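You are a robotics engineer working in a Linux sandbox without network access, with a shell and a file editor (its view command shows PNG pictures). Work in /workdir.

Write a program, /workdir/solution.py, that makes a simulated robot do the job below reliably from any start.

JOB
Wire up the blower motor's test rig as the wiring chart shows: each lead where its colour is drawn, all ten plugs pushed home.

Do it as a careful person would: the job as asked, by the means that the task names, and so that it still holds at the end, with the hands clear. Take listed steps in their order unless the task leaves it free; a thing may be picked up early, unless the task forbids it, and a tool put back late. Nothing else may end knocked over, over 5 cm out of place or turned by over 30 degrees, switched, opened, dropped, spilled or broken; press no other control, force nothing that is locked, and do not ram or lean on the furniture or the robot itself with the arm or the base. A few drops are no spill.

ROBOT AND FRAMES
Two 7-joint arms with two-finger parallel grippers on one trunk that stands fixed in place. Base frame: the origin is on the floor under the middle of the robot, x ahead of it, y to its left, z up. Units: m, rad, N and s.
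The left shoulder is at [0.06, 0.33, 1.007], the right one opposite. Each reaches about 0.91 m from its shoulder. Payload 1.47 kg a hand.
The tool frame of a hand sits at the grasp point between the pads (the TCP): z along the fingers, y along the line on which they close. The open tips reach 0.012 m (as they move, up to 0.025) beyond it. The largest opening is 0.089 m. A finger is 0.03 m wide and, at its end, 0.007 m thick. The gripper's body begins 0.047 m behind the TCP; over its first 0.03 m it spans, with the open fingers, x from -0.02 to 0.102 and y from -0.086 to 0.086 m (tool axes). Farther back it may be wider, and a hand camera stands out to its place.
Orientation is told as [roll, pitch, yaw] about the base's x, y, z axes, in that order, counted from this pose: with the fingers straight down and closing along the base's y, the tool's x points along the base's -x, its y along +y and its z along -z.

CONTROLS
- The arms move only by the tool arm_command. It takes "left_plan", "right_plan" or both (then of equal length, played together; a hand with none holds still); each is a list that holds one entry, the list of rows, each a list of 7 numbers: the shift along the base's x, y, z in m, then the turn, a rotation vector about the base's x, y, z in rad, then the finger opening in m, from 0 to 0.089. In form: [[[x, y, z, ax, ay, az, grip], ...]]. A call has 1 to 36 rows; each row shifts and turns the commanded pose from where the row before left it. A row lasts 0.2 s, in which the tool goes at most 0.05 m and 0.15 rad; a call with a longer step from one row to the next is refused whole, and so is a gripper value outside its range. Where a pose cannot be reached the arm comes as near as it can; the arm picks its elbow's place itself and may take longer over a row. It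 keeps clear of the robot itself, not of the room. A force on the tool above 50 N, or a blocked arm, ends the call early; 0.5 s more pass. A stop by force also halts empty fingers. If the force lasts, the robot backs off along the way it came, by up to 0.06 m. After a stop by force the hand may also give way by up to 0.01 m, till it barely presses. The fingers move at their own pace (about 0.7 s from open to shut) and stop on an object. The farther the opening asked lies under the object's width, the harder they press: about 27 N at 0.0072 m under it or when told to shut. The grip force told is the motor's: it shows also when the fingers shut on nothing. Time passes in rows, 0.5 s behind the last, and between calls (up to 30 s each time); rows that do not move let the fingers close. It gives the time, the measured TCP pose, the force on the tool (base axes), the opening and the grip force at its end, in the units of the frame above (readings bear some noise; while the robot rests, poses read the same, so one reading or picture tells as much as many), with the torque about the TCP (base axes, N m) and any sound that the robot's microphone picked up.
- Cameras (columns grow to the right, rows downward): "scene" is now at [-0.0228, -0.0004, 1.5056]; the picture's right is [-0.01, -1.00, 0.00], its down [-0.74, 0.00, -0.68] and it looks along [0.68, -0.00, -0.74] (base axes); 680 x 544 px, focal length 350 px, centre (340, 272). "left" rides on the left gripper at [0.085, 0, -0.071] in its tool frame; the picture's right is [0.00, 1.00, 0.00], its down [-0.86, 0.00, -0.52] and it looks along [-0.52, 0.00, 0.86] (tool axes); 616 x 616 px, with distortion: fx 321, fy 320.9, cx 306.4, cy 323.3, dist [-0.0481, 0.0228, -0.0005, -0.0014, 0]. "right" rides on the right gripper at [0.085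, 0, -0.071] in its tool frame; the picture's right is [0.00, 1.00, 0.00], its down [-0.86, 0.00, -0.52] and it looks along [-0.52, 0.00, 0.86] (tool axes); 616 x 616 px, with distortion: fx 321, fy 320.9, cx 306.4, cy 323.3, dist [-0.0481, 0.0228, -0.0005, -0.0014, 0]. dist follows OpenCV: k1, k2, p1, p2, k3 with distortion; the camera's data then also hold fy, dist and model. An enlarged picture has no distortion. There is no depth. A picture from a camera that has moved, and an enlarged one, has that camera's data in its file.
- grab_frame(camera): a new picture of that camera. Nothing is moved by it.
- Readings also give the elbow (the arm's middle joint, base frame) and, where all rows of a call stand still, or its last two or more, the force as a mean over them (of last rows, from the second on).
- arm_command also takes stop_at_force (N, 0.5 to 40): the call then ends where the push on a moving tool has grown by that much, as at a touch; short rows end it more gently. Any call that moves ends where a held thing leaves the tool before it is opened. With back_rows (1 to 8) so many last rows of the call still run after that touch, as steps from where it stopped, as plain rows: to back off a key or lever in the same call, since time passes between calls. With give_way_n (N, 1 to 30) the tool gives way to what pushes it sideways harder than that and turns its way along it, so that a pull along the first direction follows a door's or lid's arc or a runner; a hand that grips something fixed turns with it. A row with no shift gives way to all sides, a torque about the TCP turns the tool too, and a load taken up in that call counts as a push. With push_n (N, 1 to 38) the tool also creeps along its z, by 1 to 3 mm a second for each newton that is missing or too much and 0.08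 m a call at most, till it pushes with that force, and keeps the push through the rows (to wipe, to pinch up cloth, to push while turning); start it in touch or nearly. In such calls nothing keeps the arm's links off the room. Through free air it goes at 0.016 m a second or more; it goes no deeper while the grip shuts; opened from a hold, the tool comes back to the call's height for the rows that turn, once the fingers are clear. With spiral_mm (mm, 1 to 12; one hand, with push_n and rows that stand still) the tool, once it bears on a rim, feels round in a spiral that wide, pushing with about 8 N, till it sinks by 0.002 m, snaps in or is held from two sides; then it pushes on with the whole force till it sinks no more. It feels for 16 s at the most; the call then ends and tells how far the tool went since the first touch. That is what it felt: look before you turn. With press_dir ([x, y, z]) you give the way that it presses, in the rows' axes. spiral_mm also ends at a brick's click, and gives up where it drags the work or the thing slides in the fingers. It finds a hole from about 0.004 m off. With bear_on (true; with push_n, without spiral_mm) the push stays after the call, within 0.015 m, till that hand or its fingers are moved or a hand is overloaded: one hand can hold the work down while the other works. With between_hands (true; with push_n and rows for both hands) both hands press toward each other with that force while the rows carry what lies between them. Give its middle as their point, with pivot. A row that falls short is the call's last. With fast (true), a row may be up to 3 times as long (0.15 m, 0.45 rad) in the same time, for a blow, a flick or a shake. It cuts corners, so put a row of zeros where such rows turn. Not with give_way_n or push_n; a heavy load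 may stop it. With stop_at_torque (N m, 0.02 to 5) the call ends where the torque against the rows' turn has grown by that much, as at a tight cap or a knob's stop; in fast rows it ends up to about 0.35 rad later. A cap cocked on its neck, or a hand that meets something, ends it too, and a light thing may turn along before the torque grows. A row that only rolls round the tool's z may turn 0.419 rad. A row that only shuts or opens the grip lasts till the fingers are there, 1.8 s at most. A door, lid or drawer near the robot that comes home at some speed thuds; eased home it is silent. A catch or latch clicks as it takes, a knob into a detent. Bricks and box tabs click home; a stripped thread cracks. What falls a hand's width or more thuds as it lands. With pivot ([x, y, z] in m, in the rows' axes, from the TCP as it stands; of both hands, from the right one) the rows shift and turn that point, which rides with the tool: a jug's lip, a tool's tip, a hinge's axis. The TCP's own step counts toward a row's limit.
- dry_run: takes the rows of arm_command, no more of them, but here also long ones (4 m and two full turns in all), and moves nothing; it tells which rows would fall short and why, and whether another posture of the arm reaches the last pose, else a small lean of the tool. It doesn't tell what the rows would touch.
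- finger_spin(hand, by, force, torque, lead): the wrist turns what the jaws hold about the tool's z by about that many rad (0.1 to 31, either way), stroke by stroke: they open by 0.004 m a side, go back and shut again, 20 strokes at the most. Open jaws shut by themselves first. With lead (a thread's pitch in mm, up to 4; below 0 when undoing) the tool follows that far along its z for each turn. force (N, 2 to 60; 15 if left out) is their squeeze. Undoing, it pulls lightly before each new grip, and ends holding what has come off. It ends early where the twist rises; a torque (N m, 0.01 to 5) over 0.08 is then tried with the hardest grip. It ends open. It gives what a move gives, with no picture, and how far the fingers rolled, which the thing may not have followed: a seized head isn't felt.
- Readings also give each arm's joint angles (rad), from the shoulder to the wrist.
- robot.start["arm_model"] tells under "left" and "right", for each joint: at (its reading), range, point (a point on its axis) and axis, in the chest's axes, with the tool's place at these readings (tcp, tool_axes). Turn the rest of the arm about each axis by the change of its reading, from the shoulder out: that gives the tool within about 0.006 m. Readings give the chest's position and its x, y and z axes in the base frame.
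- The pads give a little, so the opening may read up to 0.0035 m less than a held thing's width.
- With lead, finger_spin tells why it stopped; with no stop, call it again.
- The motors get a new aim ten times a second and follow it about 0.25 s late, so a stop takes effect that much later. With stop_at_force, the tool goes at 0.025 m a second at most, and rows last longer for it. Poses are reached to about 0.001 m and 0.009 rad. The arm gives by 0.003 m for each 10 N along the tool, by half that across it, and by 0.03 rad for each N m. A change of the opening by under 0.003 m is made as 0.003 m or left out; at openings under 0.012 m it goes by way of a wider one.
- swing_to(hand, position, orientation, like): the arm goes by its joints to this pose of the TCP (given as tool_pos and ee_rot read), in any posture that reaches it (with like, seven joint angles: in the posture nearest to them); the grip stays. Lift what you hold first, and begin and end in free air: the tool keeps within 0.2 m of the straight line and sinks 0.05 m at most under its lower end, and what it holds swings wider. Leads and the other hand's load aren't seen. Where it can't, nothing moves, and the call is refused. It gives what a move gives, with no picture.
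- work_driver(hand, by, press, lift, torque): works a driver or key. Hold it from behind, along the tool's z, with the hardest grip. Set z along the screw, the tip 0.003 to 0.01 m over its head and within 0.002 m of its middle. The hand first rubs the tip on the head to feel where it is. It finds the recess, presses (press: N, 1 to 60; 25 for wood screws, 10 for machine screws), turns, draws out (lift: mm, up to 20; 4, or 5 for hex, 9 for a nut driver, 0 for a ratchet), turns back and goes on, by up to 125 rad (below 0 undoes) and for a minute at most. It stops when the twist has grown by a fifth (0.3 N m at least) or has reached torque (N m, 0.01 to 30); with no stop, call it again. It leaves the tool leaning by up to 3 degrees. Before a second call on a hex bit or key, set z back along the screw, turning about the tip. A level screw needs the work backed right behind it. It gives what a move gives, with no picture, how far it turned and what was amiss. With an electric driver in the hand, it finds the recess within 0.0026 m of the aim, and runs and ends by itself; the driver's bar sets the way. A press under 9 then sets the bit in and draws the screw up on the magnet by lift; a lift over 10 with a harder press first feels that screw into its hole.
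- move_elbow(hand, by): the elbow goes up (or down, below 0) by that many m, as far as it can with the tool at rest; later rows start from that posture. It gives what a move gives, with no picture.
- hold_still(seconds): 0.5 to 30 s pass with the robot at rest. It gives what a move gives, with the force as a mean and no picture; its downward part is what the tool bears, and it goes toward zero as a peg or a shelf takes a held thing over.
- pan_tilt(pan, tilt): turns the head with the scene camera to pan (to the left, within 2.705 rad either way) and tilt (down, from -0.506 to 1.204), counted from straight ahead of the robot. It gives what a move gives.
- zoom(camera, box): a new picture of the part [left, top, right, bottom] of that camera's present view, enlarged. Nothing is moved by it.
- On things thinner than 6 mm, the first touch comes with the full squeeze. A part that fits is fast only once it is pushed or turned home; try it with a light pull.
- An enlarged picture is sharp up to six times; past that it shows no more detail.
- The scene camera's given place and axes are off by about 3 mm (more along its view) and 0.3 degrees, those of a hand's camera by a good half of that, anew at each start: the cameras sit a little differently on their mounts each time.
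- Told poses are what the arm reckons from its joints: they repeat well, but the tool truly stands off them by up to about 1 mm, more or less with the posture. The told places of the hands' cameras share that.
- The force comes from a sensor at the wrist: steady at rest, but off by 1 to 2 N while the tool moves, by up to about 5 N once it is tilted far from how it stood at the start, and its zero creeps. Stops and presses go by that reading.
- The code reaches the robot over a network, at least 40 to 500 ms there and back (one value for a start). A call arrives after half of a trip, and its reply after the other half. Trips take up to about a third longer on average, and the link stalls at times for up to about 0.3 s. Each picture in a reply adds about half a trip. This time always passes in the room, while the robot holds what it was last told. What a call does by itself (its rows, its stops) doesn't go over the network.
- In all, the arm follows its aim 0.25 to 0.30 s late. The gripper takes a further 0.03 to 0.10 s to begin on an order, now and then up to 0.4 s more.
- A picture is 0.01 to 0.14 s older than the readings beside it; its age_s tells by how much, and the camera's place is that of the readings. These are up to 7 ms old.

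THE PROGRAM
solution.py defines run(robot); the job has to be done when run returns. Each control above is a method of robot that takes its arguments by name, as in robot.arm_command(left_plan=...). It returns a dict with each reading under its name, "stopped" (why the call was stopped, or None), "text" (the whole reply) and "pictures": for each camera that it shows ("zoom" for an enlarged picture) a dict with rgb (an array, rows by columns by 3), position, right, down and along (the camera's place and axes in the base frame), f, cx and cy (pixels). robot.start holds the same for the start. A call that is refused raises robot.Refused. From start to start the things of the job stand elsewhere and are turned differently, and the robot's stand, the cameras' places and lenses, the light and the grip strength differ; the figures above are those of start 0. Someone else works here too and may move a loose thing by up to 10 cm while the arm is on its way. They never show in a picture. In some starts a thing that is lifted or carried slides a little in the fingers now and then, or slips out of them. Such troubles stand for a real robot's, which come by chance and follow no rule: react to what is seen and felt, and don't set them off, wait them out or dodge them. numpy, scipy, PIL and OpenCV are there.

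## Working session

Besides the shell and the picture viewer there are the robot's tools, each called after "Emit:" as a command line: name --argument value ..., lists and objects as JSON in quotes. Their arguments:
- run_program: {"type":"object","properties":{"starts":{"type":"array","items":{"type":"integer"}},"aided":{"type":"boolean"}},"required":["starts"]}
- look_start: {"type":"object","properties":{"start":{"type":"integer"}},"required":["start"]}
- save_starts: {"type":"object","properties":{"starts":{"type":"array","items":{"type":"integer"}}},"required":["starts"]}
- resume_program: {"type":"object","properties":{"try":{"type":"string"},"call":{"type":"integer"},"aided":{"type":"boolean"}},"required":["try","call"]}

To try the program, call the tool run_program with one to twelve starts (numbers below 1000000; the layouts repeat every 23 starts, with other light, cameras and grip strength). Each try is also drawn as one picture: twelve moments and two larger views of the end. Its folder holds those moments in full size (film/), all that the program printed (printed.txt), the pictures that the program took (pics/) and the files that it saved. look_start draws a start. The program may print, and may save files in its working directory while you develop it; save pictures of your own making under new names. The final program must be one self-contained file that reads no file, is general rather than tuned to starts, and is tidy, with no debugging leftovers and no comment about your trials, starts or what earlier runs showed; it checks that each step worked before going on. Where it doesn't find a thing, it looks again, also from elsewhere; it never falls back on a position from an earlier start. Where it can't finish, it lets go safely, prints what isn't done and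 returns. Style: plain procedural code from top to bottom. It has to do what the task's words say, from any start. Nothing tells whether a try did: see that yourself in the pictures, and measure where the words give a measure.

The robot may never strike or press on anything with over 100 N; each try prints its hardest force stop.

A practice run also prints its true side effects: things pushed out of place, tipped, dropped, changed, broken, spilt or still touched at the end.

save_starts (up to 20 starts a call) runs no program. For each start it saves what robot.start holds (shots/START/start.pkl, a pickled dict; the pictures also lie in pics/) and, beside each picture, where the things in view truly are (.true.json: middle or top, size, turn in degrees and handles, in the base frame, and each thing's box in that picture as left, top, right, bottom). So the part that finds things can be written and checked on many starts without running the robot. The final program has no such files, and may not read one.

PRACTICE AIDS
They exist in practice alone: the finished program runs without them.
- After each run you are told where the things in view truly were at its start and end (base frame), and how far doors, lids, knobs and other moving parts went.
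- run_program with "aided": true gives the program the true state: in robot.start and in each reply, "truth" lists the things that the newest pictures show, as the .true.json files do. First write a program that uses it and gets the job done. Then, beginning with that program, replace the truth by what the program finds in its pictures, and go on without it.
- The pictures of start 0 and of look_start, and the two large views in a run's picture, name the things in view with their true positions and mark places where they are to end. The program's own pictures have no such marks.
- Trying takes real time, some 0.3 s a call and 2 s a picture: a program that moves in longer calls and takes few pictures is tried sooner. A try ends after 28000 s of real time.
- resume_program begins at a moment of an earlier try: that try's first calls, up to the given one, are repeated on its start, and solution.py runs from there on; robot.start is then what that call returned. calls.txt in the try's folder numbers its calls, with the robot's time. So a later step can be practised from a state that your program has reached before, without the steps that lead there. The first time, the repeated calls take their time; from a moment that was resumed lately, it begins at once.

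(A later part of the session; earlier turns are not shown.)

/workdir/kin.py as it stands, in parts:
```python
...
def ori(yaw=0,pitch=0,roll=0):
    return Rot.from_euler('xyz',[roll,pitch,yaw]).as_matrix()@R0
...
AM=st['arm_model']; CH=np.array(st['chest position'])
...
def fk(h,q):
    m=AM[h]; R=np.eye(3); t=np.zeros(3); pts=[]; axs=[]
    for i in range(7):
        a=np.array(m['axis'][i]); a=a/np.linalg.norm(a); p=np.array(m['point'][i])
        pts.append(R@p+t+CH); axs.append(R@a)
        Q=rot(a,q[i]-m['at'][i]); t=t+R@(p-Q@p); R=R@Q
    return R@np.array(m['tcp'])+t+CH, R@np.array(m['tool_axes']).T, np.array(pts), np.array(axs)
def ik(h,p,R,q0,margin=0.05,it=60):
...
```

Emit:
run_program --starts '[0,1,22]' --aided true

```text
start 0: the program ran to its end; ended at 1241 s after 951 calls; force stops 0; side effects: none; picture: runs/012_start0/film.png
truly, at the start (base frame, m): green test lead middle [0.66, 0.305, 0.723]; green plug middle [0.671, 0.488, 0.726], turned -4.0 degrees; green plug middle [0.647, 0.122, 0.726], turned 176.0 degrees; red test lead middle [0.563, -0.138, 0.723]; red plug middle [0.522, 0.041, 0.726], turned 13.0 degrees; red plug middle [0.604, -0.316, 0.726], turned -167.0 degrees; blue test lead middle [0.639, 0.173, 0.723]; blue plug middle [0.678, 0.352, 0.726], turned -17.0 degrees; blue plug middle [0.612, -0.009, 0.726], turned 173.0 degrees; black test lead middle [0.57, -0.241, 0.723]; black plug middle [0.548, -0.059, 0.726], turned 6.0 degrees; black plug middle [0.593, -0.423, 0.726], turned -173.0 degrees; yellow test lead middle [0.572, 0.251, 0.723]; yellow plug middle [0.555, 0.434, 0.726], turned 5.0 degrees; yellow plug middle [0.589, 0.069, 0.726], turned -175.0 degrees
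truly, at the end (base frame, m): green test lead middle [0.6, -0.099, 0.749]; green plug middle [0.571, 0.079, 0.727], turned 3.0 degrees; green plug middle [0.683, -0.233, 0.765], turned -91.0 degrees; red test lead middle [0.55, -0.151, 0.723]; red plug middle [0.584, 0.002, 0.726], turned -41.0 degrees; red plug middle [0.607, -0.318, 0.726], turned -160.0 degrees; blue test lead middle [0.517, -0.29, 0.723]; blue plug middle [0.552, -0.114, 0.726], turned -21.0 degrees; blue plug middle [0.553, -0.463, 0.726], turned -147.0 degrees; black test lead middle [0.602, 0.0, 0.751]; black plug middle [0.683, 0.118, 0.765], turned -63.0 degrees; black plug middle [0.683, -0.098, 0.765], turned -90.0 degrees; yellow test lead middle [0.601, 0.149, 0.749]; yellow plug middle [0.683, 0.253, 0.765], turned -90.0 degrees; yellow plug middle [0.683, 0.037, 0.765], turned -90.0 degrees
Not done: red plug in socket 1, red plug in socket 3, green plug in socket 6, blue plug in socket 8, blue plug in socket 10
blu9FAIL notake shiftFAIL cable notake shiftFAIL shift notake cableFAIL shift shift shift shift shift shift shift shift shift notake cableFAIL notake cableFAIL cable gre8 notake cableFAIL notake cableFAIL cableFAIL notake shiftFAIL yel4 yel1 lost lost notake shiftFAIL bla6 shift bla3 1662s

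start 1: the program crashed; ended at 301 s after 316 calls; force stops 0; side effects: none; picture: runs/012_start1/film.png
truly, at the start (base frame, m): green test lead middle [0.533, 0.137, 0.723]; green plug middle [0.541, 0.321, 0.726], turned -3.0 degrees; green plug middle [0.524, -0.046, 0.726], turned 177.0 degrees; red test lead middle [0.666, -0.325, 0.723]; red plug middle [0.639, -0.143, 0.726], turned 9.0 degrees; red plug middle [0.694, -0.506, 0.726], turned -172.0 degrees; blue test lead middle [0.576, 0.128, 0.723]; blue plug middle [0.577, 0.311, 0.726], turned -1.0 degrees; blue plug middle [0.574, -0.056, 0.726], turned 179.0 degrees; black test lead middle [0.589, -0.334, 0.723]; black plug middle [0.586, -0.15, 0.726], turned 1.0 degrees; black plug middle [0.592, -0.517, 0.726], turned -179.0 degrees; yellow test lead middle [0.648, 0.228, 0.723]; yellow plug middle [0.634, 0.411, 0.726], turned 4.0 degrees; yellow plug middle [0.662, 0.045, 0.726], turned -176.0 degrees
truly, at the end (base frame, m): green test lead middle [0.533, 0.137, 0.723]; green plug middle [0.541, 0.321, 0.726], turned -3.0 degrees; green plug middle [0.524, -0.046, 0.726], turned 177.0 degrees; red test lead middle [0.665, -0.325, 0.723]; red plug middle [0.644, -0.143, 0.726], turned 3.0 degrees; red plug middle [0.694, -0.506, 0.726], turned -171.0 degrees; blue test lead middle [0.565, 0.102, 0.723]; blue plug middle [0.576, 0.28, 0.726], turned -14.0 degrees; blue plug middle [0.608, -0.074, 0.726], turned -160.0 degrees; black test lead middle [0.589, -0.334, 0.723]; black plug middle [0.586, -0.15, 0.726], turned 1.0 degrees; black plug middle [0.592, -0.517, 0.726], turned -179.0 degrees; yellow test lead middle [0.648, 0.228, 0.723]; yellow plug middle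 [0.634, 0.411, 0.726], turned 4.0 degrees; yellow plug middle [0.662, 0.045, 0.726], turned -176.0 degrees
shift shift shift shift shift shift shift shift shift notake shiftFAIL 403s
Traceback (most recent call last):
  File "solution.py", line 1103, in run
    try: _run(_Robot(robot))
         ~~~~^^^^^^^^^^^^^^^
  File "solution.py", line 1015, in run
    wire_lead(job, colour)
    ~~~~~~~~~^^^^^^^^^^^^^
  File "solution.py", line 995, in wire_lead
    park(job, hand)
    ~~~~^^^^^^^^^^^
  File "solution.py", line 463, in park
    call(job, "swing_to", hand=hand, position=place.tolist(), orientation=[0.0, 0.0, SIDE[hand] * 0.6],
    ~~~~^^^^^^^^^^^^^^^^^^^^^^^^^^^^^^^^^^^^^^^^^^^^^^^^^^^^^^^^^^^^^^^^^^^^^^^^^^^^^^^^^^^^^^^^^^^^^^^
  File "solution.py", line 1049, in g
    r = f(*a, **k)
  File "solution.py", line 401, in call
    reply = getattr(job["robot"], control)(**arguments)
  File "solution.py", line 1070, in f
    return getattr(s.r, n)(**k)
           ~~~~~~~~~~~~~~~^^^^^
Refused: it found no way there; nothing moved

start 22: the program ran to its end; ended at 1191 s after 927 calls; force stops 0; side effects: none; picture: runs/012_start22/film.png
truly, at the start (base frame, m): green test lead middle [0.589, 0.465, 0.723]; green plug middle [0.526, 0.637, 0.726], turned 19.0 degrees; green plug middle [0.676, 0.304, 0.726], turned -146.0 degrees; red test lead middle [0.634, -0.169, 0.723]; red plug middle [0.654, 0.014, 0.726], turned -6.0 degrees; red plug middle [0.617, -0.351, 0.726], turned 177.0 degrees; blue test lead middle [0.56, 0.352, 0.723]; blue plug middle [0.538, 0.534, 0.726], turned 7.0 degrees; blue plug middle [0.582, 0.17, 0.726], turned -173.0 degrees; black test lead middle [0.598, -0.1, 0.723]; black plug middle [0.552, 0.078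, 0.726], turned 14.0 degrees; black plug middle [0.645, -0.277, 0.726], turned -163.0 degrees; yellow test lead middle [0.622, 0.379, 0.724]; yellow plug middle [0.596, 0.56, 0.726], turned 9.0 degrees; yellow plug middle [0.657, 0.199, 0.726], turned -168.0 degrees
truly, at the end (base frame, m): green test lead middle [0.615, -0.03, 0.758]; green plug middle [0.683, 0.083, 0.765], turned -90.0 degrees; red test lead middle [0.61, -0.053, 0.723]; red plug middle [0.683, 0.115, 0.726], turned -13.0 degrees; red plug middle [0.537, -0.22, 0.726], turned 169.0 degrees; blue test lead middle [0.584, -0.118, 0.743]; blue plug middle [0.677, -0.052, 0.765], turned -90.0 degrees; black test lead middle [0.602, 0.099, 0.732]; black plug middle [0.673, 0.218, 0.764], turned -90.0 degrees; yellow test lead middle [0.54, 0.075, 0.735]; yellow plug middle [0.548, 0.254, 0.726], turned 2.0 degrees; yellow plug middle [0.625, -0.047, 0.734], turned -176.0 degrees
Not done: red plug in socket 1, yellow plug in socket 2, red plug in socket 3, black plug in socket 4, yellow plug in socket 5, black plug in socket 7, blue plug in socket 8
missed stuck blu9FAIL blu9 notake shiftFAIL notake shiftFAIL shift shift stuck blu7FAIL notake cableFAIL notake cableFAIL notake cableFAIL notake cableFAIL shift notake cableFAIL missed missed missed gre5 gre8 shift shift shift shift shift missed stuck bla3FAIL 1679s
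```

```bash
cd /workdir && cut -c1-200 runs/012_start1/log.txt | head -60
```

```text
[  26.8 c19]    ! arm_command stopped in row 15 (left hand): the force on the tool changed by as much as was asked; the commanded pose now lies on the row's line, as far along as the tool got None (ar
[  28.1 c20] felt left 720.0 expected 720.7
[  47.4 c31]    ! arm_command stopped in row 14 (right hand): the force on the tool changed by as much as was asked; the commanded pose now lies on the row's line, as far along as the tool got None (a
[  49.4 c32] felt right 720.5 expected 719.8
[  51.4 c33] rig left [687.6 -90.9 720. ] yaw 0.02 bias [-0.2  0.   0.8]
[  51.4 c33] rig right [689.7 -88.9 720.5] yaw -0.00 bias [ 0.2  0.  -0.8]
[  51.4 c33] rig scene [688.7 -89.9 720.2] yaw 0.01 bias [-8.3  1.1  0.3]
[  51.4 c35] == find blue 2 
      blue [575.7 304.3 726.3] yaw 89 pitch 0 ERR [-1.1  1.8  0.3] -0 0 
      blue [570.9 -42.3 726.3] yaw -87 pitch 0 ERR [-3.2  5.2  0.3] 4 0
[  51.4 c36] seating_grip 9 right [570.3 -31.9 748.7] rpy [  0.  -10.  -86.6] open 21 floor 1 depth 1.0
[  58.5 c42] refined blue [574.2 -44.7 727.4] yaw -91 pitch 0 seen 1.00 bare 0.00 cov 0.00 ERR [0.  2.8 1.4] 0 0
[  58.5 c55] seating_grip 9 None
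[  58.5 c56] shifting_grip  right [574.2 -41.7 748.4] rpy [  0.    0.  -90.8] open 21 floor 1 depth 4.0
[  58.5 c57] shift to [602.6 -56.8 749.4]
[  66.6 c61] take True gap 0.0119 27.9
[  74.7 c65] EVENT shift
[  77.2 c68] == find blue 2 
      blue [574.9 285.  726.3] yaw 87 pitch 0 ERR [-1.7  1.5  0.3] -0 0 
      blue [600.5 -58.7 726.3] yaw -67 pitch 0 ERR [-3.6  4.3  0.3] 3 0
[  77.2 c69] seating_grip 9 right [596.4 -49.1 748.7] rpy [  0.  -10.  -66.7] open 21 floor 1 depth 1.0
[  84.8 c75] refined blue [603.8 -59.9 727.8] yaw -71 pitch 5 seen 1.00 bare 0.00 cov 0.00 ERR [-0.3  3.1  1.8] -1 5
[  84.8 c80] seating_grip 9 None
[  84.8 c81] shifting_grip  right [602.2 -55.3 748.7] rpy [ -0.   -5.1 -70.5] open 21 floor 1 depth 3.7
[  84.8 c82] shift to [572.  -70.3 749.7]
[  93.6 c86] take True gap 0.0119 27.9
[ 101.7 c90] EVENT shift
[ 104.2 c93] == find blue 2 
      blue [573.3 268.6 726.3] yaw 80 pitch 0 ERR [-2.2  2.   0.3] 0 0 
      blue [570.9 -73.7 726.3] yaw -67 pitch 0 ERR [-4.4  4.3  0.3] 4 0
[ 104.2 c94] seating_grip 9 right [566.8 -64.  748.7] rpy [  0.  -10.  -67.2] open 21 floor 1 depth 1.0
[ 110.2 c100] refined blue [574.4 -75.1 727.7] yaw -71 pitch 0 seen 1.00 bare 0.00 cov 0.00 ERR [-0.8  2.8  1.7] 0 0
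[ 110.2 c115] seating_grip 9 None
[ 110.2 c116] shifting_grip  right [573.4 -72.3 748.7] rpy [  0.    0.  -70.7] open 21 floor 1 depth 4.0
[ 110.2 c117] shift to [602.6 -57.3 749.7]
[ 118.3 c121] take True gap 0.0119 28.4
[ 126.3 c125] EVENT shift
[ 128.7 c128] == find blue 2 
      blue [600.7 -58.7 726.3] yaw -66 pitch 0 ERR [-3.4  4.3  0.3] 4 0 
      blue [573.5 276.2 726.3] yaw 74 pitch 0 ERR [-2.1  2.4  0.3] -0 0
[ 128.7 c129] seating_grip 9 right [596.5 -49.1 748.7] rpy [  0.  -10.  -66.1] open 21 floor 1 depth 1.0
[ 134.7 c135] refined blue [604.5 -61.3 726.1] yaw -70 pitch 0 seen 1.00 bare 0.00 cov 0.00 ERR [0.4 1.7 0.1] 0 0
[ 134.7 c140] seating_grip 9 None
[ 134.7 c141] shifting_grip  right [603.4 -58.5 747.1] rpy [  0.    0.  -69.8] open 21 floor 1 depth 4.0
[ 134.7 c142] shift to [572.6 -73.5 748.1]
[ 142.3 c146] take True gap 0.0119 28.3
[ 150.4 c150] EVENT shift
[ 152.9 c153] == find blue 2 
      blue [572.6 268.5 726.3] yaw 80 pitch 0 ERR [-1.9  1.9  0.3] -0 0 
      blue [570.3 -74.1 726.3] yaw -69 pitch 0 ERR [-3.9  3.9  0.3] 2 0
[ 152.9 c154] seating_grip 9 right [566.5 -64.4 748.7] rpy [  0.  -10.  -68.6] open 21 floor 1 depth 1.0
[ 159.1 c160] refined blue [574.3 -76.1 726.9] yaw -71 pitch 0 seen 1.00 bare 0.00 cov 0.00 ERR [0.1 1.8 0.9] -0 0
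[ 159.1 c169] seating_grip 9 None
[ 159.1 c170] shifting_grip  right [573.4 -73.3 747.9] rpy [  0.    0.  -71.3] open 21 floor 1 depth 4.0
[ 159.1 c171] shift to [602.6 -58.3 748.9]
[ 167.1 c175] take True gap 0.0119 28.2
[ 175.3 c179] EVENT shift
[ 177.7 c182] == find blue 2 
      blue [600.4 -60.2 726.3] yaw -66 pitch 0 ERR [-3.7  3.8  0.3] 4 0 
      blue [572.8 275.9 726.3] yaw 75 pitch 0 ERR [-2.   2.1  0.3] -0 0
```

```bash
cd /workdir && grep -v "      f " runs/012_start0/log.txt | cut -c1-190 | head -70
```

```text
[  30.0 c19]    ! arm_command stopped in row 14 (left hand): the force on the tool changed by as much as was asked; the commanded pose now lies on the row's line, as far along as the tool go
[  31.3 c20] felt left 720.0 expected 719.8
[  52.2 c31]    ! arm_command stopped in row 18 (right hand): the force on the tool changed by as much as was asked; the commanded pose now lies on the row's line, as far along as the tool g
[  53.5 c32] felt right 719.8 expected 723.2
[  55.8 c33] rig left [690.6  10.6 720. ] yaw 0.08 bias [ 0.1  0.  -0.2]
[  55.8 c33] rig right [690.7   7.2 719.8] yaw -0.07 bias [-1.   0.   3.7]
[  55.8 c33] rig scene [690.7   8.9 719.9] yaw 0.01 bias [-0.3 -9.6 -0.1]
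[  55.8 c35] == find blue 2 
      blue [612.9  -0.4 725.9] yaw -93 pitch 0 ERR [-0.1  0.2 -0.1] 4 0 
      blue [674.9 341.6 725.9] yaw 76 pitch 0 ERR [-0.6 -2.3 -0.4] 3 2
[  55.8 c36] seating_grip 9 right [613.6  10.  748. ] rpy [  0.  -10.  -93.4] open 21 floor 1 depth 1.4
[  64.2 c42] refined blue [610.8  -0.9 726.8] yaw -98 pitch 0 seen 1.00 bare 0.00 cov 0.00 ERR [-2.2 -0.4  0.8] -1 0
[  64.2 c43] seating_grip 9 right [612.2   9.2 748. ] rpy [  0.  -10.  -97.6] open 21 floor 1 depth 2.3
[  71.8 c47] take True gap 0.012 26.9
[  74.1 c49] hold [-6.4  0.  23.1] pitch -0.3 -> [-8.7 -1.4 25.6] pitch 1.5  true off [-5.2  0.1 23.2] pitch 0
[  91.1 c51] hold [-8.7 -1.4 25.6] pitch 0.2 -> [-9.4 -1.6 25.6] pitch 0.5  true off [-5.9  0.9 22.9] pitch -1
[  95.6 c53]    move short right at [ 627.3 -286.5  805.9] aim [ 641.5 -288.1  788.9] [-2.976, -0.459, 3.053, 1.965, 0.023, 0.585, -3.063]
[ 100.6 c55]    ! arm_command stopped in row 2 (right hand): the force on the tool changed by as much as was asked; the commanded pose now lies on the row's line, as far along as the tool go
[ 100.6 c55]    move short right at [ 595.6 -286.9  759.4] aim [ 595.4 -286.3  750.8] [-2.943, -0.482, 3.032, 2.103, 0.056, 0.426, -3.079]
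[ 103.0 c57] EVENT blu9FAIL
[ 105.2 c60] == find blue 2 
      blue [647.3  -9.6 725.9] yaw 46 pitch 0 ERR [ 0.5 -2.8 -1.5] 3 3 
      blue [ 612.3 -290.4  725.9] yaw -34 pitch 0 ERR [ 3.4 -3.  -4.1] -1 7
[ 105.2 c61] seating_grip 9 right [ 603.7 -284.6  748. ] rpy [  0.  -10.  -34.2] open 21 floor 1 depth 1.4
[ 113.1 c67] refined blue [ 608.4 -288.9  728.2] yaw -34 pitch 0 seen 0.98 bare 0.02 cov 0.00 ERR [-0.5 -1.5 -1.9] -1 7
[ 113.1 c67] seating_grip 9 None
[ 113.1 c67] shifting_grip  None
[ 117.1 c70] shifting_grip True right [ 540.5 -181.7  745.5] rpy [  0.    0.  -74.9] open 21 floor 1 depth 1.9
[ 127.4 c79] == find blue 2 
      blue [647.5  -9.5 725.9] yaw 45 pitch 0 ERR [ 0.7 -2.7 -1.5] 2 3 
      blue [ 612.5 -290.7  725.9] yaw -34 pitch 0 ERR [ 3.6 -3.3 -4.1] -1 7
[ 127.4 c80] shifting_grip  right [ 610.1 -289.   746.9] rpy [  0.    0.  -34.3] open 21 floor 1 depth 4.0
[ 133.7 c86] refined blue [ 608.2 -289.   727.9] yaw -35 pitch 0 seen 0.98 bare 0.02 cov 0.00 ERR [-0.7 -1.6 -2.1] -2 7
[ 133.7 c86] shifting_grip  None
[ 137.4 c89] shifting_grip True right [ 540.4 -182.   745.5] rpy [  0.   0. -74.] open 21 floor 1 depth 1.9
[ 147.6 c98] == find blue 2 
      blue [647.3  -9.6 725.9] yaw 45 pitch 0 ERR [ 0.5 -2.8 -1.5] 2 3 
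      blue [ 612.3 -290.4  725.9] yaw -34 pitch 0 ERR [ 3.4 -3.  -4.1] -1 7
[ 147.6 c100] shifting_grip True right [ 540.6 -182.3  745.5] rpy [  0.    0.  -74.4] open 21 floor 1 depth 1.9
[ 157.3 c109] == find blue 2 
      blue [647.3  -9.6 725.9] yaw 45 pitch 0 ERR [ 0.5 -2.8 -1.5] 2 3 
      blue [ 612.3 -290.4  725.9] yaw -34 pitch 0 ERR [ 3.4 -3.  -4.1] -1 7
[ 157.3 c110] seating_grip 7 right [639.5 -16.5 748. ] rpy [  0.  -10.   35.3] open 26 floor 1 depth 1.4
[ 164.9 c116] refined blue [646.9  -9.4 728.5] yaw 44 pitch 0 seen 1.00 bare 0.01 cov 0.00 ERR [ 0.1 -2.7  1.1] 1 3
[ 164.9 c116] seating_grip 7 None
[ 164.9 c117] shifting_grip  right [642.9  -7.4 754.3] rpy [-10.    0.   24.4] open 31 floor 6 depth -1.0
[ 164.9 c118] shift to [571.6  -7.4 755.3]
[ 175.9 c124] take False gap 0.0308 0.0
[ 175.9 c124] EVENT notake
[ 175.9 c124] EVENT shiftFAIL
[ 179.9 c127] == find blue 2 
      blue [653.4   0.4 725.9] yaw 47 pitch 0 ERR [-0.5 -3.8 -0.7] 3 4 
      blue [ 612.5 -291.1  725.9] yaw -41 pitch 0 ERR [ 3.1 -3.4 -4.1] -2 7
[ 179.9 c128] seating_grip 7 right [645.5  -6.2 748. ] rpy [  0.  -10.   27.1] open 31 floor 1 depth 1.5
[ 186.6 c131]    move short right at [617.    9.8 846.9] aim [630.  -14.1 846.5] [-2.52, -0.618, 3.06, 1.583, 0.023, 0.766, -3.056]
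[ 187.8 c133]    move short right at [625.3   2.5 830. ] aim [635.4 -11.3 812. ] [-2.525, -0.658, 3.047, 1.571, 0.028, 0.744, -3.067]
[ 187.8 c134] refined blue [654.5   1.3 727.8] yaw 45 pitch 0 seen 1.00 bare 0.00 cov 0.00 ERR [ 0.6 -2.8  1.2] 1 4
[ 187.8 c134] seating_grip 7 None
[ 187.8 c134] shifting_grip  None
[ 191.9 c136] shifting_grip True left [601.5 -50.8 745.7] rpy [ 0.   0.  40.4] open 21 floor 1 depth 1.7
[ 198.6 c143] shifting_grip True left [593.1 -51.7 745.7] rpy [ 0.   0.  42.5] open 21 floor 1 depth 1.8
[ 198.6 c144] shift to [515.4 -51.7 746.7]
[ 206.3 c148] take True gap 0.0032 26.2
[ 216.7 c152] EVENT cable
[ 219.4 c155] == find blue 2 
      blue [573.5   3.1 725.9] yaw 47 pitch 0 ERR [-0.4 -3.  -0.4] 3 2 
      blue [ 606.3 -274.3  725.9] yaw -36 pitch 0 ERR [-0.  -2.5 -0.4] 2 2
[ 219.4 c156] seating_grip 9 right [ 597.8 -268.2  748. ] rpy [  0.  -10.  -35.6] open 21 floor 1 depth 1.4
[ 226.1 c162] refined blue [ 604.7 -274.   726.8] yaw -38 pitch 0 seen 0.99 bare 0.01 cov 0.00 ERR [-1.6 -2.2  0.5] 0 2
[ 226.1 c162] seating_grip 9 None
```

```bash
cd /workdir && python3 - <<'E'
import pickle,glob,numpy as np
for k in (0,1):
  F=sorted(glob.glob(f'runs/012_start{k}/job_*.pkl')+glob.glob(f'runs/012_start{k}/views_*.pkl'),key=lambda f:f[-8:])
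  for f in F[:7]+F[-2:]:
    d=pickle.load(open(f,'rb')); n=(d.get('job') or d)['now']
    print(f[-14:],n['right_tool_pos'],n['right_joint angles'],n['right_elbow'], n['left_joint angles'] if 'job_' in f else '')
E
tail -32 runs/012_start1/log.txt | cut -c1-200 | head -12; sed -n 1,12p runs/012_start0/calls.txt | cut -c1-200
```

```text
0/job_0035.pkl [0.3402, -0.581, 0.98] [-2.555, 0.787, 2.096, 2.279, -0.672, 1.381, -2.688] [-0.0721, -0.4719, 1.233] [-2.608, 0.738, 2.122, 2.293, -0.632, 1.342, -2.721]
views_0042.pkl [0.614, 0.0218, 0.8115] [-2.239, -0.984, 2.623, 1.094, 0.298, 1.253, -1.042] [0.2469, -0.135, 1.131] 
0/job_0060.pkl [0.3398, -0.5802, 0.9797] [-2.604, 0.737, 2.121, 2.292, -0.63, 1.344, -2.726] [-0.069, -0.4591, 1.2421] [-2.604, 0.74, 2.122, 2.293, -0.634, 1.344, -2.719]
views_0067.pkl [0.5944, -0.2781, 0.8129] [-0.71, 0.562, 0.897, 2.039, -0.826, 0.763, -1.847] [0.226, -0.4189, 1.2381] 
views_0076.pkl [0.5407, -0.1806, 0.8108] [-2.157, -0.438, 2.426, 2.079, 0.41, 0.77, -1.82] [0.1771, -0.2159, 1.255] 
0/job_0079.pkl [0.3398, -0.5796, 0.9798] [-2.501, 0.86, 2.084, 2.278, -0.728, 1.428, -2.634] [-0.0769, -0.489, 1.218] [-2.604, 0.742, 2.122, 2.293, -0.634, 1.344, -2.719]
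views_0086.pkl [0.6095, -0.2884, 0.812] [-0.778, 0.756, 1.007, 1.85, -0.773, 0.981, -1.976] [0.2489, -0.454, 1.2012] 
0/job_0912.pkl [0.3401, -0.5803, 0.9801] [-2.375, 1.028, 2.066, 2.255, -0.852, 1.56, -2.531] [-0.0799, -0.5281, 1.18] [-2.545, 0.803, 2.094, 2.281, -0.682, 1.391, -2.679]
views_0919.pkl [0.3401, -0.5804, 0.9801] [-2.375, 1.028, 2.066, 2.255, -0.853, 1.56, -2.531] [-0.0799, -0.5281, 1.18] 
1/job_0035.pkl [0.3405, -0.5802, 0.9794] [-2.604, 0.737, 2.119, 2.292, -0.63, 1.342, -2.719] [-0.0689, -0.459, 1.242] [-2.602, 0.737, 2.119, 2.29, -0.628, 1.346, -2.724]
views_0042.pkl [0.5697, -0.0196, 0.8128] [-2.164, -0.726, 2.648, 1.545, 0.197, 1.033, -1.161] [0.209, -0.1538, 1.1951] 
1/job_0068.pkl [0.3396, -0.5803, 0.9797] [-2.604, 0.744, 2.121, 2.293, -0.634, 1.346, -2.717] [-0.07, -0.4599, 1.2409] [-2.601, 0.738, 2.119, 2.29, -0.63, 1.347, -2.723]
views_0075.pkl [0.592, -0.0392, 0.8128] [-2.154, -0.728, 2.59, 1.583, 0.225, 0.949, -1.553] [0.209, -0.1541, 1.196] 
1/job_0093.pkl [0.3402, -0.5803, 0.9799] [-2.553, 0.796, 2.1, 2.285, -0.679, 1.381, -2.679] [-0.0742, -0.474, 1.231] [-2.601, 0.738, 2.119, 2.29, -0.63, 1.347, -2.723]
views_0100.pkl [0.5623, -0.054, 0.8129] [-2.129, -0.614, 2.613, 1.758, 0.154, 0.874, -1.508] [0.1909, -0.17, 1.22] 
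1/job_0128.pkl [0.3399, -0.5794, 0.9798] [-2.594, 0.75, 2.117, 2.292, -0.642, 1.353, -2.709] [-0.07, -0.4622, 1.2399] [-2.599, 0.74, 2.119, 2.29, -0.632, 1.349, -2.721]
1/job_0300.pkl [0.3398, -0.58, 0.9795] [-2.602, 0.733, 2.119, 2.288, -0.627, 1.346, -2.723] [-0.068, -0.4591, 1.2429] [-2.594, 0.747, 2.115, 2.288, -0.639, 1.353, -2.716]
views_0307.pkl [0.3401, -0.5799, 0.9798] [-2.602, 0.733, 2.119, 2.288, -0.627, 1.346, -2.723] [-0.068, -0.4591, 1.2429] 
[ 300.6 c315] take False gap 0.031 0.1
[ 300.6 c315] EVENT notake
[ 300.6 c315] EVENT shiftFAIL
[ 300.6 c316] Traceback (most recent call last):
  File "solution.py", line 1103, in run
    try: _run(_Robot(robot))
         ~~~~^^^^^^^^^^^^^^^
  File "solution.py", line 1015, in run
    wire_lead(job, colour)
    ~~~~~~~~~^^^^^^^^^^^^^
  File "solution.py", line 995, in wire_lead
    park(job, hand)
1 4.5 s swing_to
2 9.7 s swing_to
3 10.9 s pan_tilt
4 11.1 s grab_frame
5 11.4 s zoom
6 11.8 s zoom
7 12.3 s zoom
8 12.6 s zoom
9 13.0 s zoom
10 16.1 s arm_command
11 16.2 s grab_frame
12 17.6 s arm_command
```

```bash
cd /workdir && cat > t11.py <<'E'
from kin import *
np.set_printoptions(precision=2,suppress=True,linewidth=200)
def follow(h,q,poses,W=np.ones(7),step=0.01):
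    q=np.array(q,float); rg=np.array(AM[h]['range']); worst=0
    for p1,R1 in poses:
        p0,R0_=fk(h,q)[:2]; rv=Rot.from_matrix(R1@R0_.T).as_rotvec(); n=int(max(np.linalg.norm(p1-p0)/step,np.linalg.norm(rv)/0.04))+1
        for i in range(1,n+1):
            q,e=ik(h,p0+(p1-p0)*i/n,Rot.from_rotvec(rv*i/n).as_matrix()@R0_,q,margin=0.0,it=6); worst=max(worst,e)
    return q,worst
if __name__=='__main__':
    d=np.radians
    print(follow('left',[-2.218,0.998,2.032,2.217,-0.853,1.545,-2.419],[(np.array([0.58,0.24,0.84]),ori(0,-0.21))]),'obs [-1.035,0.885,1.386,2.091,-1.196,0.991,-2.19]')
    print(follow('left',[-1.035,0.885,1.386,2.091,-1.196,0.991,-2.19],[(np.array([0.58,0.06,0.84]),ori(0,-0.21))]),'obs [-0.506, 0.935, 1.274, 1.845, -1.203, 1.079, -1.93]')
    print(follow('left',[-2.555, 0.787, 2.096, 2.279, -0.672, 1.381, -2.688],[(np.array([0.565,-0.03,0.846]),ori(d(93),d(-10))),(np.array([0.614,-0.0218,0.8115]),ori(d(93),d(-10)))]),'obs [-2.239, -0.984, 2.623, 1.094, 0.298, 1.253, -1.042]')
    print(follow('left',[-2.604, 0.737, 2.121, 2.292, -0.63, 1.344, -2.726],[(np.array([0.56,0.23,0.846]),ori(d(34),d(-10))),(np.array([0.5944,0.2781,0.8129]),ori(d(34),d(-10)))]),'obs [-0.71, 0.562, 0.897, 2.039, -0.826, 0.763, -1.847]')
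E
python3 t11.py
```

```text
(array([-1.04,  0.89,  1.39,  2.09, -1.2 ,  0.99, -2.19]), np.float64(0.0001981840715038423)) obs [-1.035,0.885,1.386,2.091,-1.196,0.991,-2.19]
(array([-0.49,  0.93,  1.27,  1.84, -1.2 ,  1.09, -1.93]), np.float64(0.00016629873074136016)) obs [-0.506, 0.935, 1.274, 1.845, -1.203, 1.079, -1.93]
(array([-2.27, -0.97,  2.68,  1.1 ,  0.24,  1.24, -1.03]), np.float64(0.0001953307026207148)) obs [-2.239, -0.984, 2.623, 1.094, 0.298, 1.253, -1.042]
(array([-2.28, -0.49,  2.38,  2.08,  0.38,  0.59, -2.66]), np.float64(0.00018987456953640331)) obs [-0.71, 0.562, 0.897, 2.039, -0.826, 0.763, -1.847]
```

```bash
cd /workdir && cat > t12.py <<'E'
from t11 import *
d=np.radians
def post(p,R,q0,ez):
    # posture at pose with the elbow at height ez
    def f(q):
        pp,RR,pts,_=fk('left',q); return np.r_[pp-p,0.3*Rot.from_matrix(R@RR.T).as_rotvec(),0.3*(pts[3][2]-ez)]
    s=least_squares(f,q0); return s.x,s.cost
for x,y in ((0.6,0.0),(0.6,0.2),(0.6,0.35),(0.68,0.4)):
    q=np.array([-0.8,0.76,1.0,2.1,-1.1,0.97,-2.0]); out=''
    for ez in (1.18,1.12,1.06,1.0,0.95):
        q,c=post(np.array([x,y,0.748]),ori(0,d(-10)),q,ez); out+=f'\n   {ez} {q} elbow {fk("left",q)[2][3]} yawlim {np.degrees(-3.054-q[6]):.0f}'
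    print(x,y,out)
E
python3 t12.py
```

```text
0.6 0.0 
   1.18 [ 0.3   0.78  0.32  1.65 -0.53  0.65 -2.22] elbow [0.29 0.24 1.18] yawlim -48
   1.12 [-0.16  1.08  0.99  1.59 -1.2   0.99 -1.92] elbow [0.34 0.33 1.12] yawlim -65
   1.06 [-0.28  1.34  1.3   1.57 -1.51  1.25 -1.87] elbow [0.35 0.36 1.06] yawlim -68
   1.0 [-0.32  1.59  1.54  1.58 -1.76  1.48 -1.88] elbow [0.35 0.37 1.  ] yawlim -67
   0.95 [-0.31  1.79  1.73  1.59 -1.96  1.67 -1.92] elbow [0.35 0.37 0.95] yawlim -65
0.6 0.2 
   1.18 [-0.61  0.84  0.92  1.97 -1.12  0.72 -2.16] elbow [0.28 0.43 1.18] yawlim -51
   1.12 [-0.79  1.11  1.2   1.94 -1.4   1.   -2.07] elbow [0.29 0.49 1.12] yawlim -56
   1.06 [-0.86  1.36  1.38  1.94 -1.59  1.23 -2.06] elbow [0.29 0.52 1.06] yawlim -57
   1.0 [-0.89  1.59  1.52  1.95 -1.76  1.45 -2.08] elbow [0.28 0.53 1.  ] yawlim -56
   0.95 [-0.89  1.78  1.64  1.95 -1.89  1.62 -2.11] elbow [0.28 0.52 0.95] yawlim -54
0.6 0.35 
   1.18 [-0.97  0.84  0.97  2.03 -1.14  0.69 -2.44] elbow [0.23 0.5  1.18] yawlim -35
   1.12 [-1.13  1.11  1.22  2.01 -1.4   0.96 -2.35] elbow [0.22 0.55 1.12] yawlim -40
   1.06 [-1.2   1.36  1.38  2.   -1.58  1.19 -2.33] elbow [0.21 0.58 1.06] yawlim -41
   1.0 [-1.23  1.58  1.51  2.01 -1.73  1.4  -2.35] elbow [0.21 0.59 1.  ] yawlim -40
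   0.95 [-1.23  1.78  1.62  2.02 -1.86  1.57 -2.38] elbow [0.2  0.58 0.95] yawlim -38
0.68 0.4 
   1.18 [-0.56  0.79  0.5   1.72 -0.58  0.59 -2.9 ] elbow [0.28 0.44 1.18] yawlim -9
   1.12 [-0.92  1.08  1.02  1.66 -1.16  0.89 -2.62] elbow [0.26 0.52 1.12] yawlim -25
   1.06 [-1.03  1.34  1.3   1.65 -1.45  1.14 -2.56] elbow [0.25 0.55 1.06] yawlim -29
   1.0 [-1.07  1.58  1.52  1.65 -1.69  1.37 -2.56] elbow [0.25 0.56 1.  ] yawlim -29
   0.95 [-1.07  1.79  1.69  1.66 -1.87  1.56 -2.59] elbow [0.24 0.56 0.95] yawlim -27
```

```bash
cd /workdir && cat > t13.py <<'E'
from t11 import *
d=np.radians
def post(p,R,q0,ez):
    def f(q):
        pp,RR,pts,_=fk('left',q); return np.r_[pp-p,0.3*Rot.from_matrix(R@RR.T).as_rotvec(),0.3*(pts[3][2]-ez)]
    s=least_squares(f,q0); return s.x,s.cost
for ez in (1.12,1.07,1.02):
    P=(np.array([0.34,0.58,0.98]),ori(0.6))
    q0,c=post(*P,[-2.375, 1.028, 2.066, 2.255, -0.852, 1.56, -2.531],ez); print(ez,q0,fk('left',q0)[2][3])
    for (x,y,yaw,sy) in ((0.61,0.0,90,0.40),(0.56,-0.1,100,0.2),(0.6,0.19,-50,0.27),(0.6,0.35,50,0.35),(0.6,0.0,-50,-0.15),(0.6,0.55,90,0.4),(0.6,0.25,150,0.1)):
        R=ori(d(yaw),d(-10)); g=np.array([x,y,0.748])
        q1,e1=follow('left',q0,[(g-0.1*R[:,2],R),(g,R)])
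        q2,e2=follow('left',q1,[(g+[0,0,0.06],R),(np.array([0.61,sy+0.06,0.81]),ori(d(np.clip(yaw,-35,75)),d(-10))),(np.array([0.67,sy,0.79]),ori(0,d(-10),d(-10*(sy<-0.1))))])
        q3,e3=follow('left',q2,[(np.array([0.66,sy,0.86]),ori(0,d(-10))),P])
        print('  ',x,y,yaw,f'{max(e1,e2,e3)*1e3:.0f}',q1,fk('left',q1)[2][3],'|',fk('left',q2)[2][3],f'{q2[6]:.2f}','|',fk('left',q3)[2][3])
E
python3 t13.py
```

```text
1.12 [-2.22  1.27  2.09  2.23 -1.    1.76 -2.4 ] [-0.07  0.57  1.12]
   0.61 0.0 90 0 [ 0.08  1.16  0.9   1.21 -0.99  1.31 -0.54] [0.34 0.27 1.09] | [0.24 0.53 1.13] -2.61 | [-0.08  0.51  1.2 ]
   0.56 -0.1 100 0 [ 0.37  1.22  0.79  0.97 -0.85  1.38 -0.33] [0.31 0.19 1.07] | [0.3  0.44 1.14] -2.29 | [-0.08  0.51  1.19]
   0.6 0.19 -50 0 [-0.9   1.44  1.41  1.9  -1.52  1.21 -3.02] [0.28 0.53 1.04] | [0.28 0.52 1.07] -2.31 | [-0.07  0.58  1.11]
   0.6 0.35 50 0 [-1.06  1.15  1.26  1.95 -1.46  1.17 -1.43] [0.24 0.54 1.11] | [0.25 0.54 1.09] -2.46 | [-0.08  0.56  1.14]
   0.6 0.0 -50 237 [-0.36  1.38  1.31  1.59 -1.43  1.15 -2.81] [0.35 0.38 1.05] | [0.32 0.18 1.02] -2.23 | [0.3  0.43 1.16]
   0.6 0.55 90 0 [-1.25  1.2   1.23  1.72 -1.41  1.27 -1.17] [0.2  0.58 1.1 ] | [0.24 0.56 1.07] -2.55 | [-0.07  0.56  1.14]
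   0.6 0.25 150 0 [-0.57  0.97  0.95  1.67 -0.89  1.18  0.17] [0.3  0.43 1.15] | [0.33 0.4  1.1 ] -2.13 | [-0.08  0.56  1.14]
1.07 [-2.1   1.45  2.15  2.21 -1.11  1.94 -2.31] [-0.05  0.6   1.07]
   0.61 0.0 90 0 [ 0.    1.27  1.1   1.19 -1.19  1.42 -0.5 ] [0.35 0.28 1.07] | [0.24 0.55 1.09] -2.56 | [-0.08  0.55  1.16]
   0.56 -0.1 100 0 [ 0.31  1.3   0.99  0.96 -1.04  1.46 -0.28] [0.32 0.2  1.06] | [0.31 0.46 1.11] -2.24 | [-0.08  0.55  1.15]
   0.6 0.19 -50 0 [-0.91  1.62  1.53  1.91 -1.65  1.37 -3.02] [0.28 0.53 0.99] | [0.29 0.52 1.02] -2.32 | [-0.04  0.61  1.05]
   0.6 0.35 50 0 [-1.11  1.38  1.42  1.95 -1.63  1.39 -1.42] [0.23 0.57 1.05] | [0.25 0.55 1.04] -2.45 | [-0.06  0.59  1.09]
   0.6 0.0 -50 18 [-0.39  1.53  1.46  1.59 -1.59  1.29 -2.8 ] [0.35 0.39 1.01] | [0.32 0.18 1.01] -2.22 | [-0.04  0.61  1.05]
   0.6 0.55 90 0 [-1.3   1.41  1.42  1.72 -1.6   1.47 -1.16] [0.19 0.6  1.05] | [0.24 0.57 1.04] -2.54 | [-0.06  0.59  1.09]
   0.6 0.25 150 0 [-0.68  1.14  1.16  1.65 -1.09  1.33  0.26] [0.3  0.47 1.11] | [0.34 0.41 1.07] -2.12 | [-0.06  0.58  1.1 ]
1.02 [-1.97  1.64  2.23  2.19 -1.2   2.14 -2.23] [-0.02  0.62  1.02]
   0.61 0.0 90 0 [-0.05  1.41  1.32  1.18 -1.4   1.56 -0.47] [0.35 0.29 1.04] | [0.24 0.57 1.05] -2.54 | [-0.07  0.58  1.11]
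   0.56 -0.1 100 0 [ 0.26  1.4   1.21  0.95 -1.26  1.56 -0.25] [0.33 0.21 1.04] | [0.31 0.48 1.07] -2.21 | [-0.06  0.58  1.1 ]
   0.6 0.19 -50 0 [-0.91  1.79  1.64  1.91 -1.78  1.53 -3.04] [0.28 0.53 0.95] | [0.29 0.52 0.97] -2.34 | [0.   0.62 1.  ]
   0.6 0.35 50 0 [-1.13  1.61  1.56  1.96 -1.79  1.6  -1.44] [0.23 0.57 0.99] | [0.26 0.55 1.  ] -2.46 | [-0.03  0.61  1.04]
   0.6 0.0 -50 18 [-0.39  1.68  1.6   1.6  -1.73  1.43 -2.81] [0.35 0.39 0.98] | [0.32 0.18 1.  ] -2.22 | [0.08 0.62 0.93]
   0.6 0.55 90 0 [-1.31  1.63  1.59  1.72 -1.79  1.67 -1.18] [0.18 0.6  0.99] | [0.24 0.57 1.  ] -2.55 | [-0.03  0.61  1.04]
   0.6 0.25 150 0 [-0.75  1.37  1.38  1.64 -1.32  1.54  0.32] [0.31 0.49 1.06] | [0.34 0.42 1.04] -2.11 | [-0.04  0.6   1.06]
```

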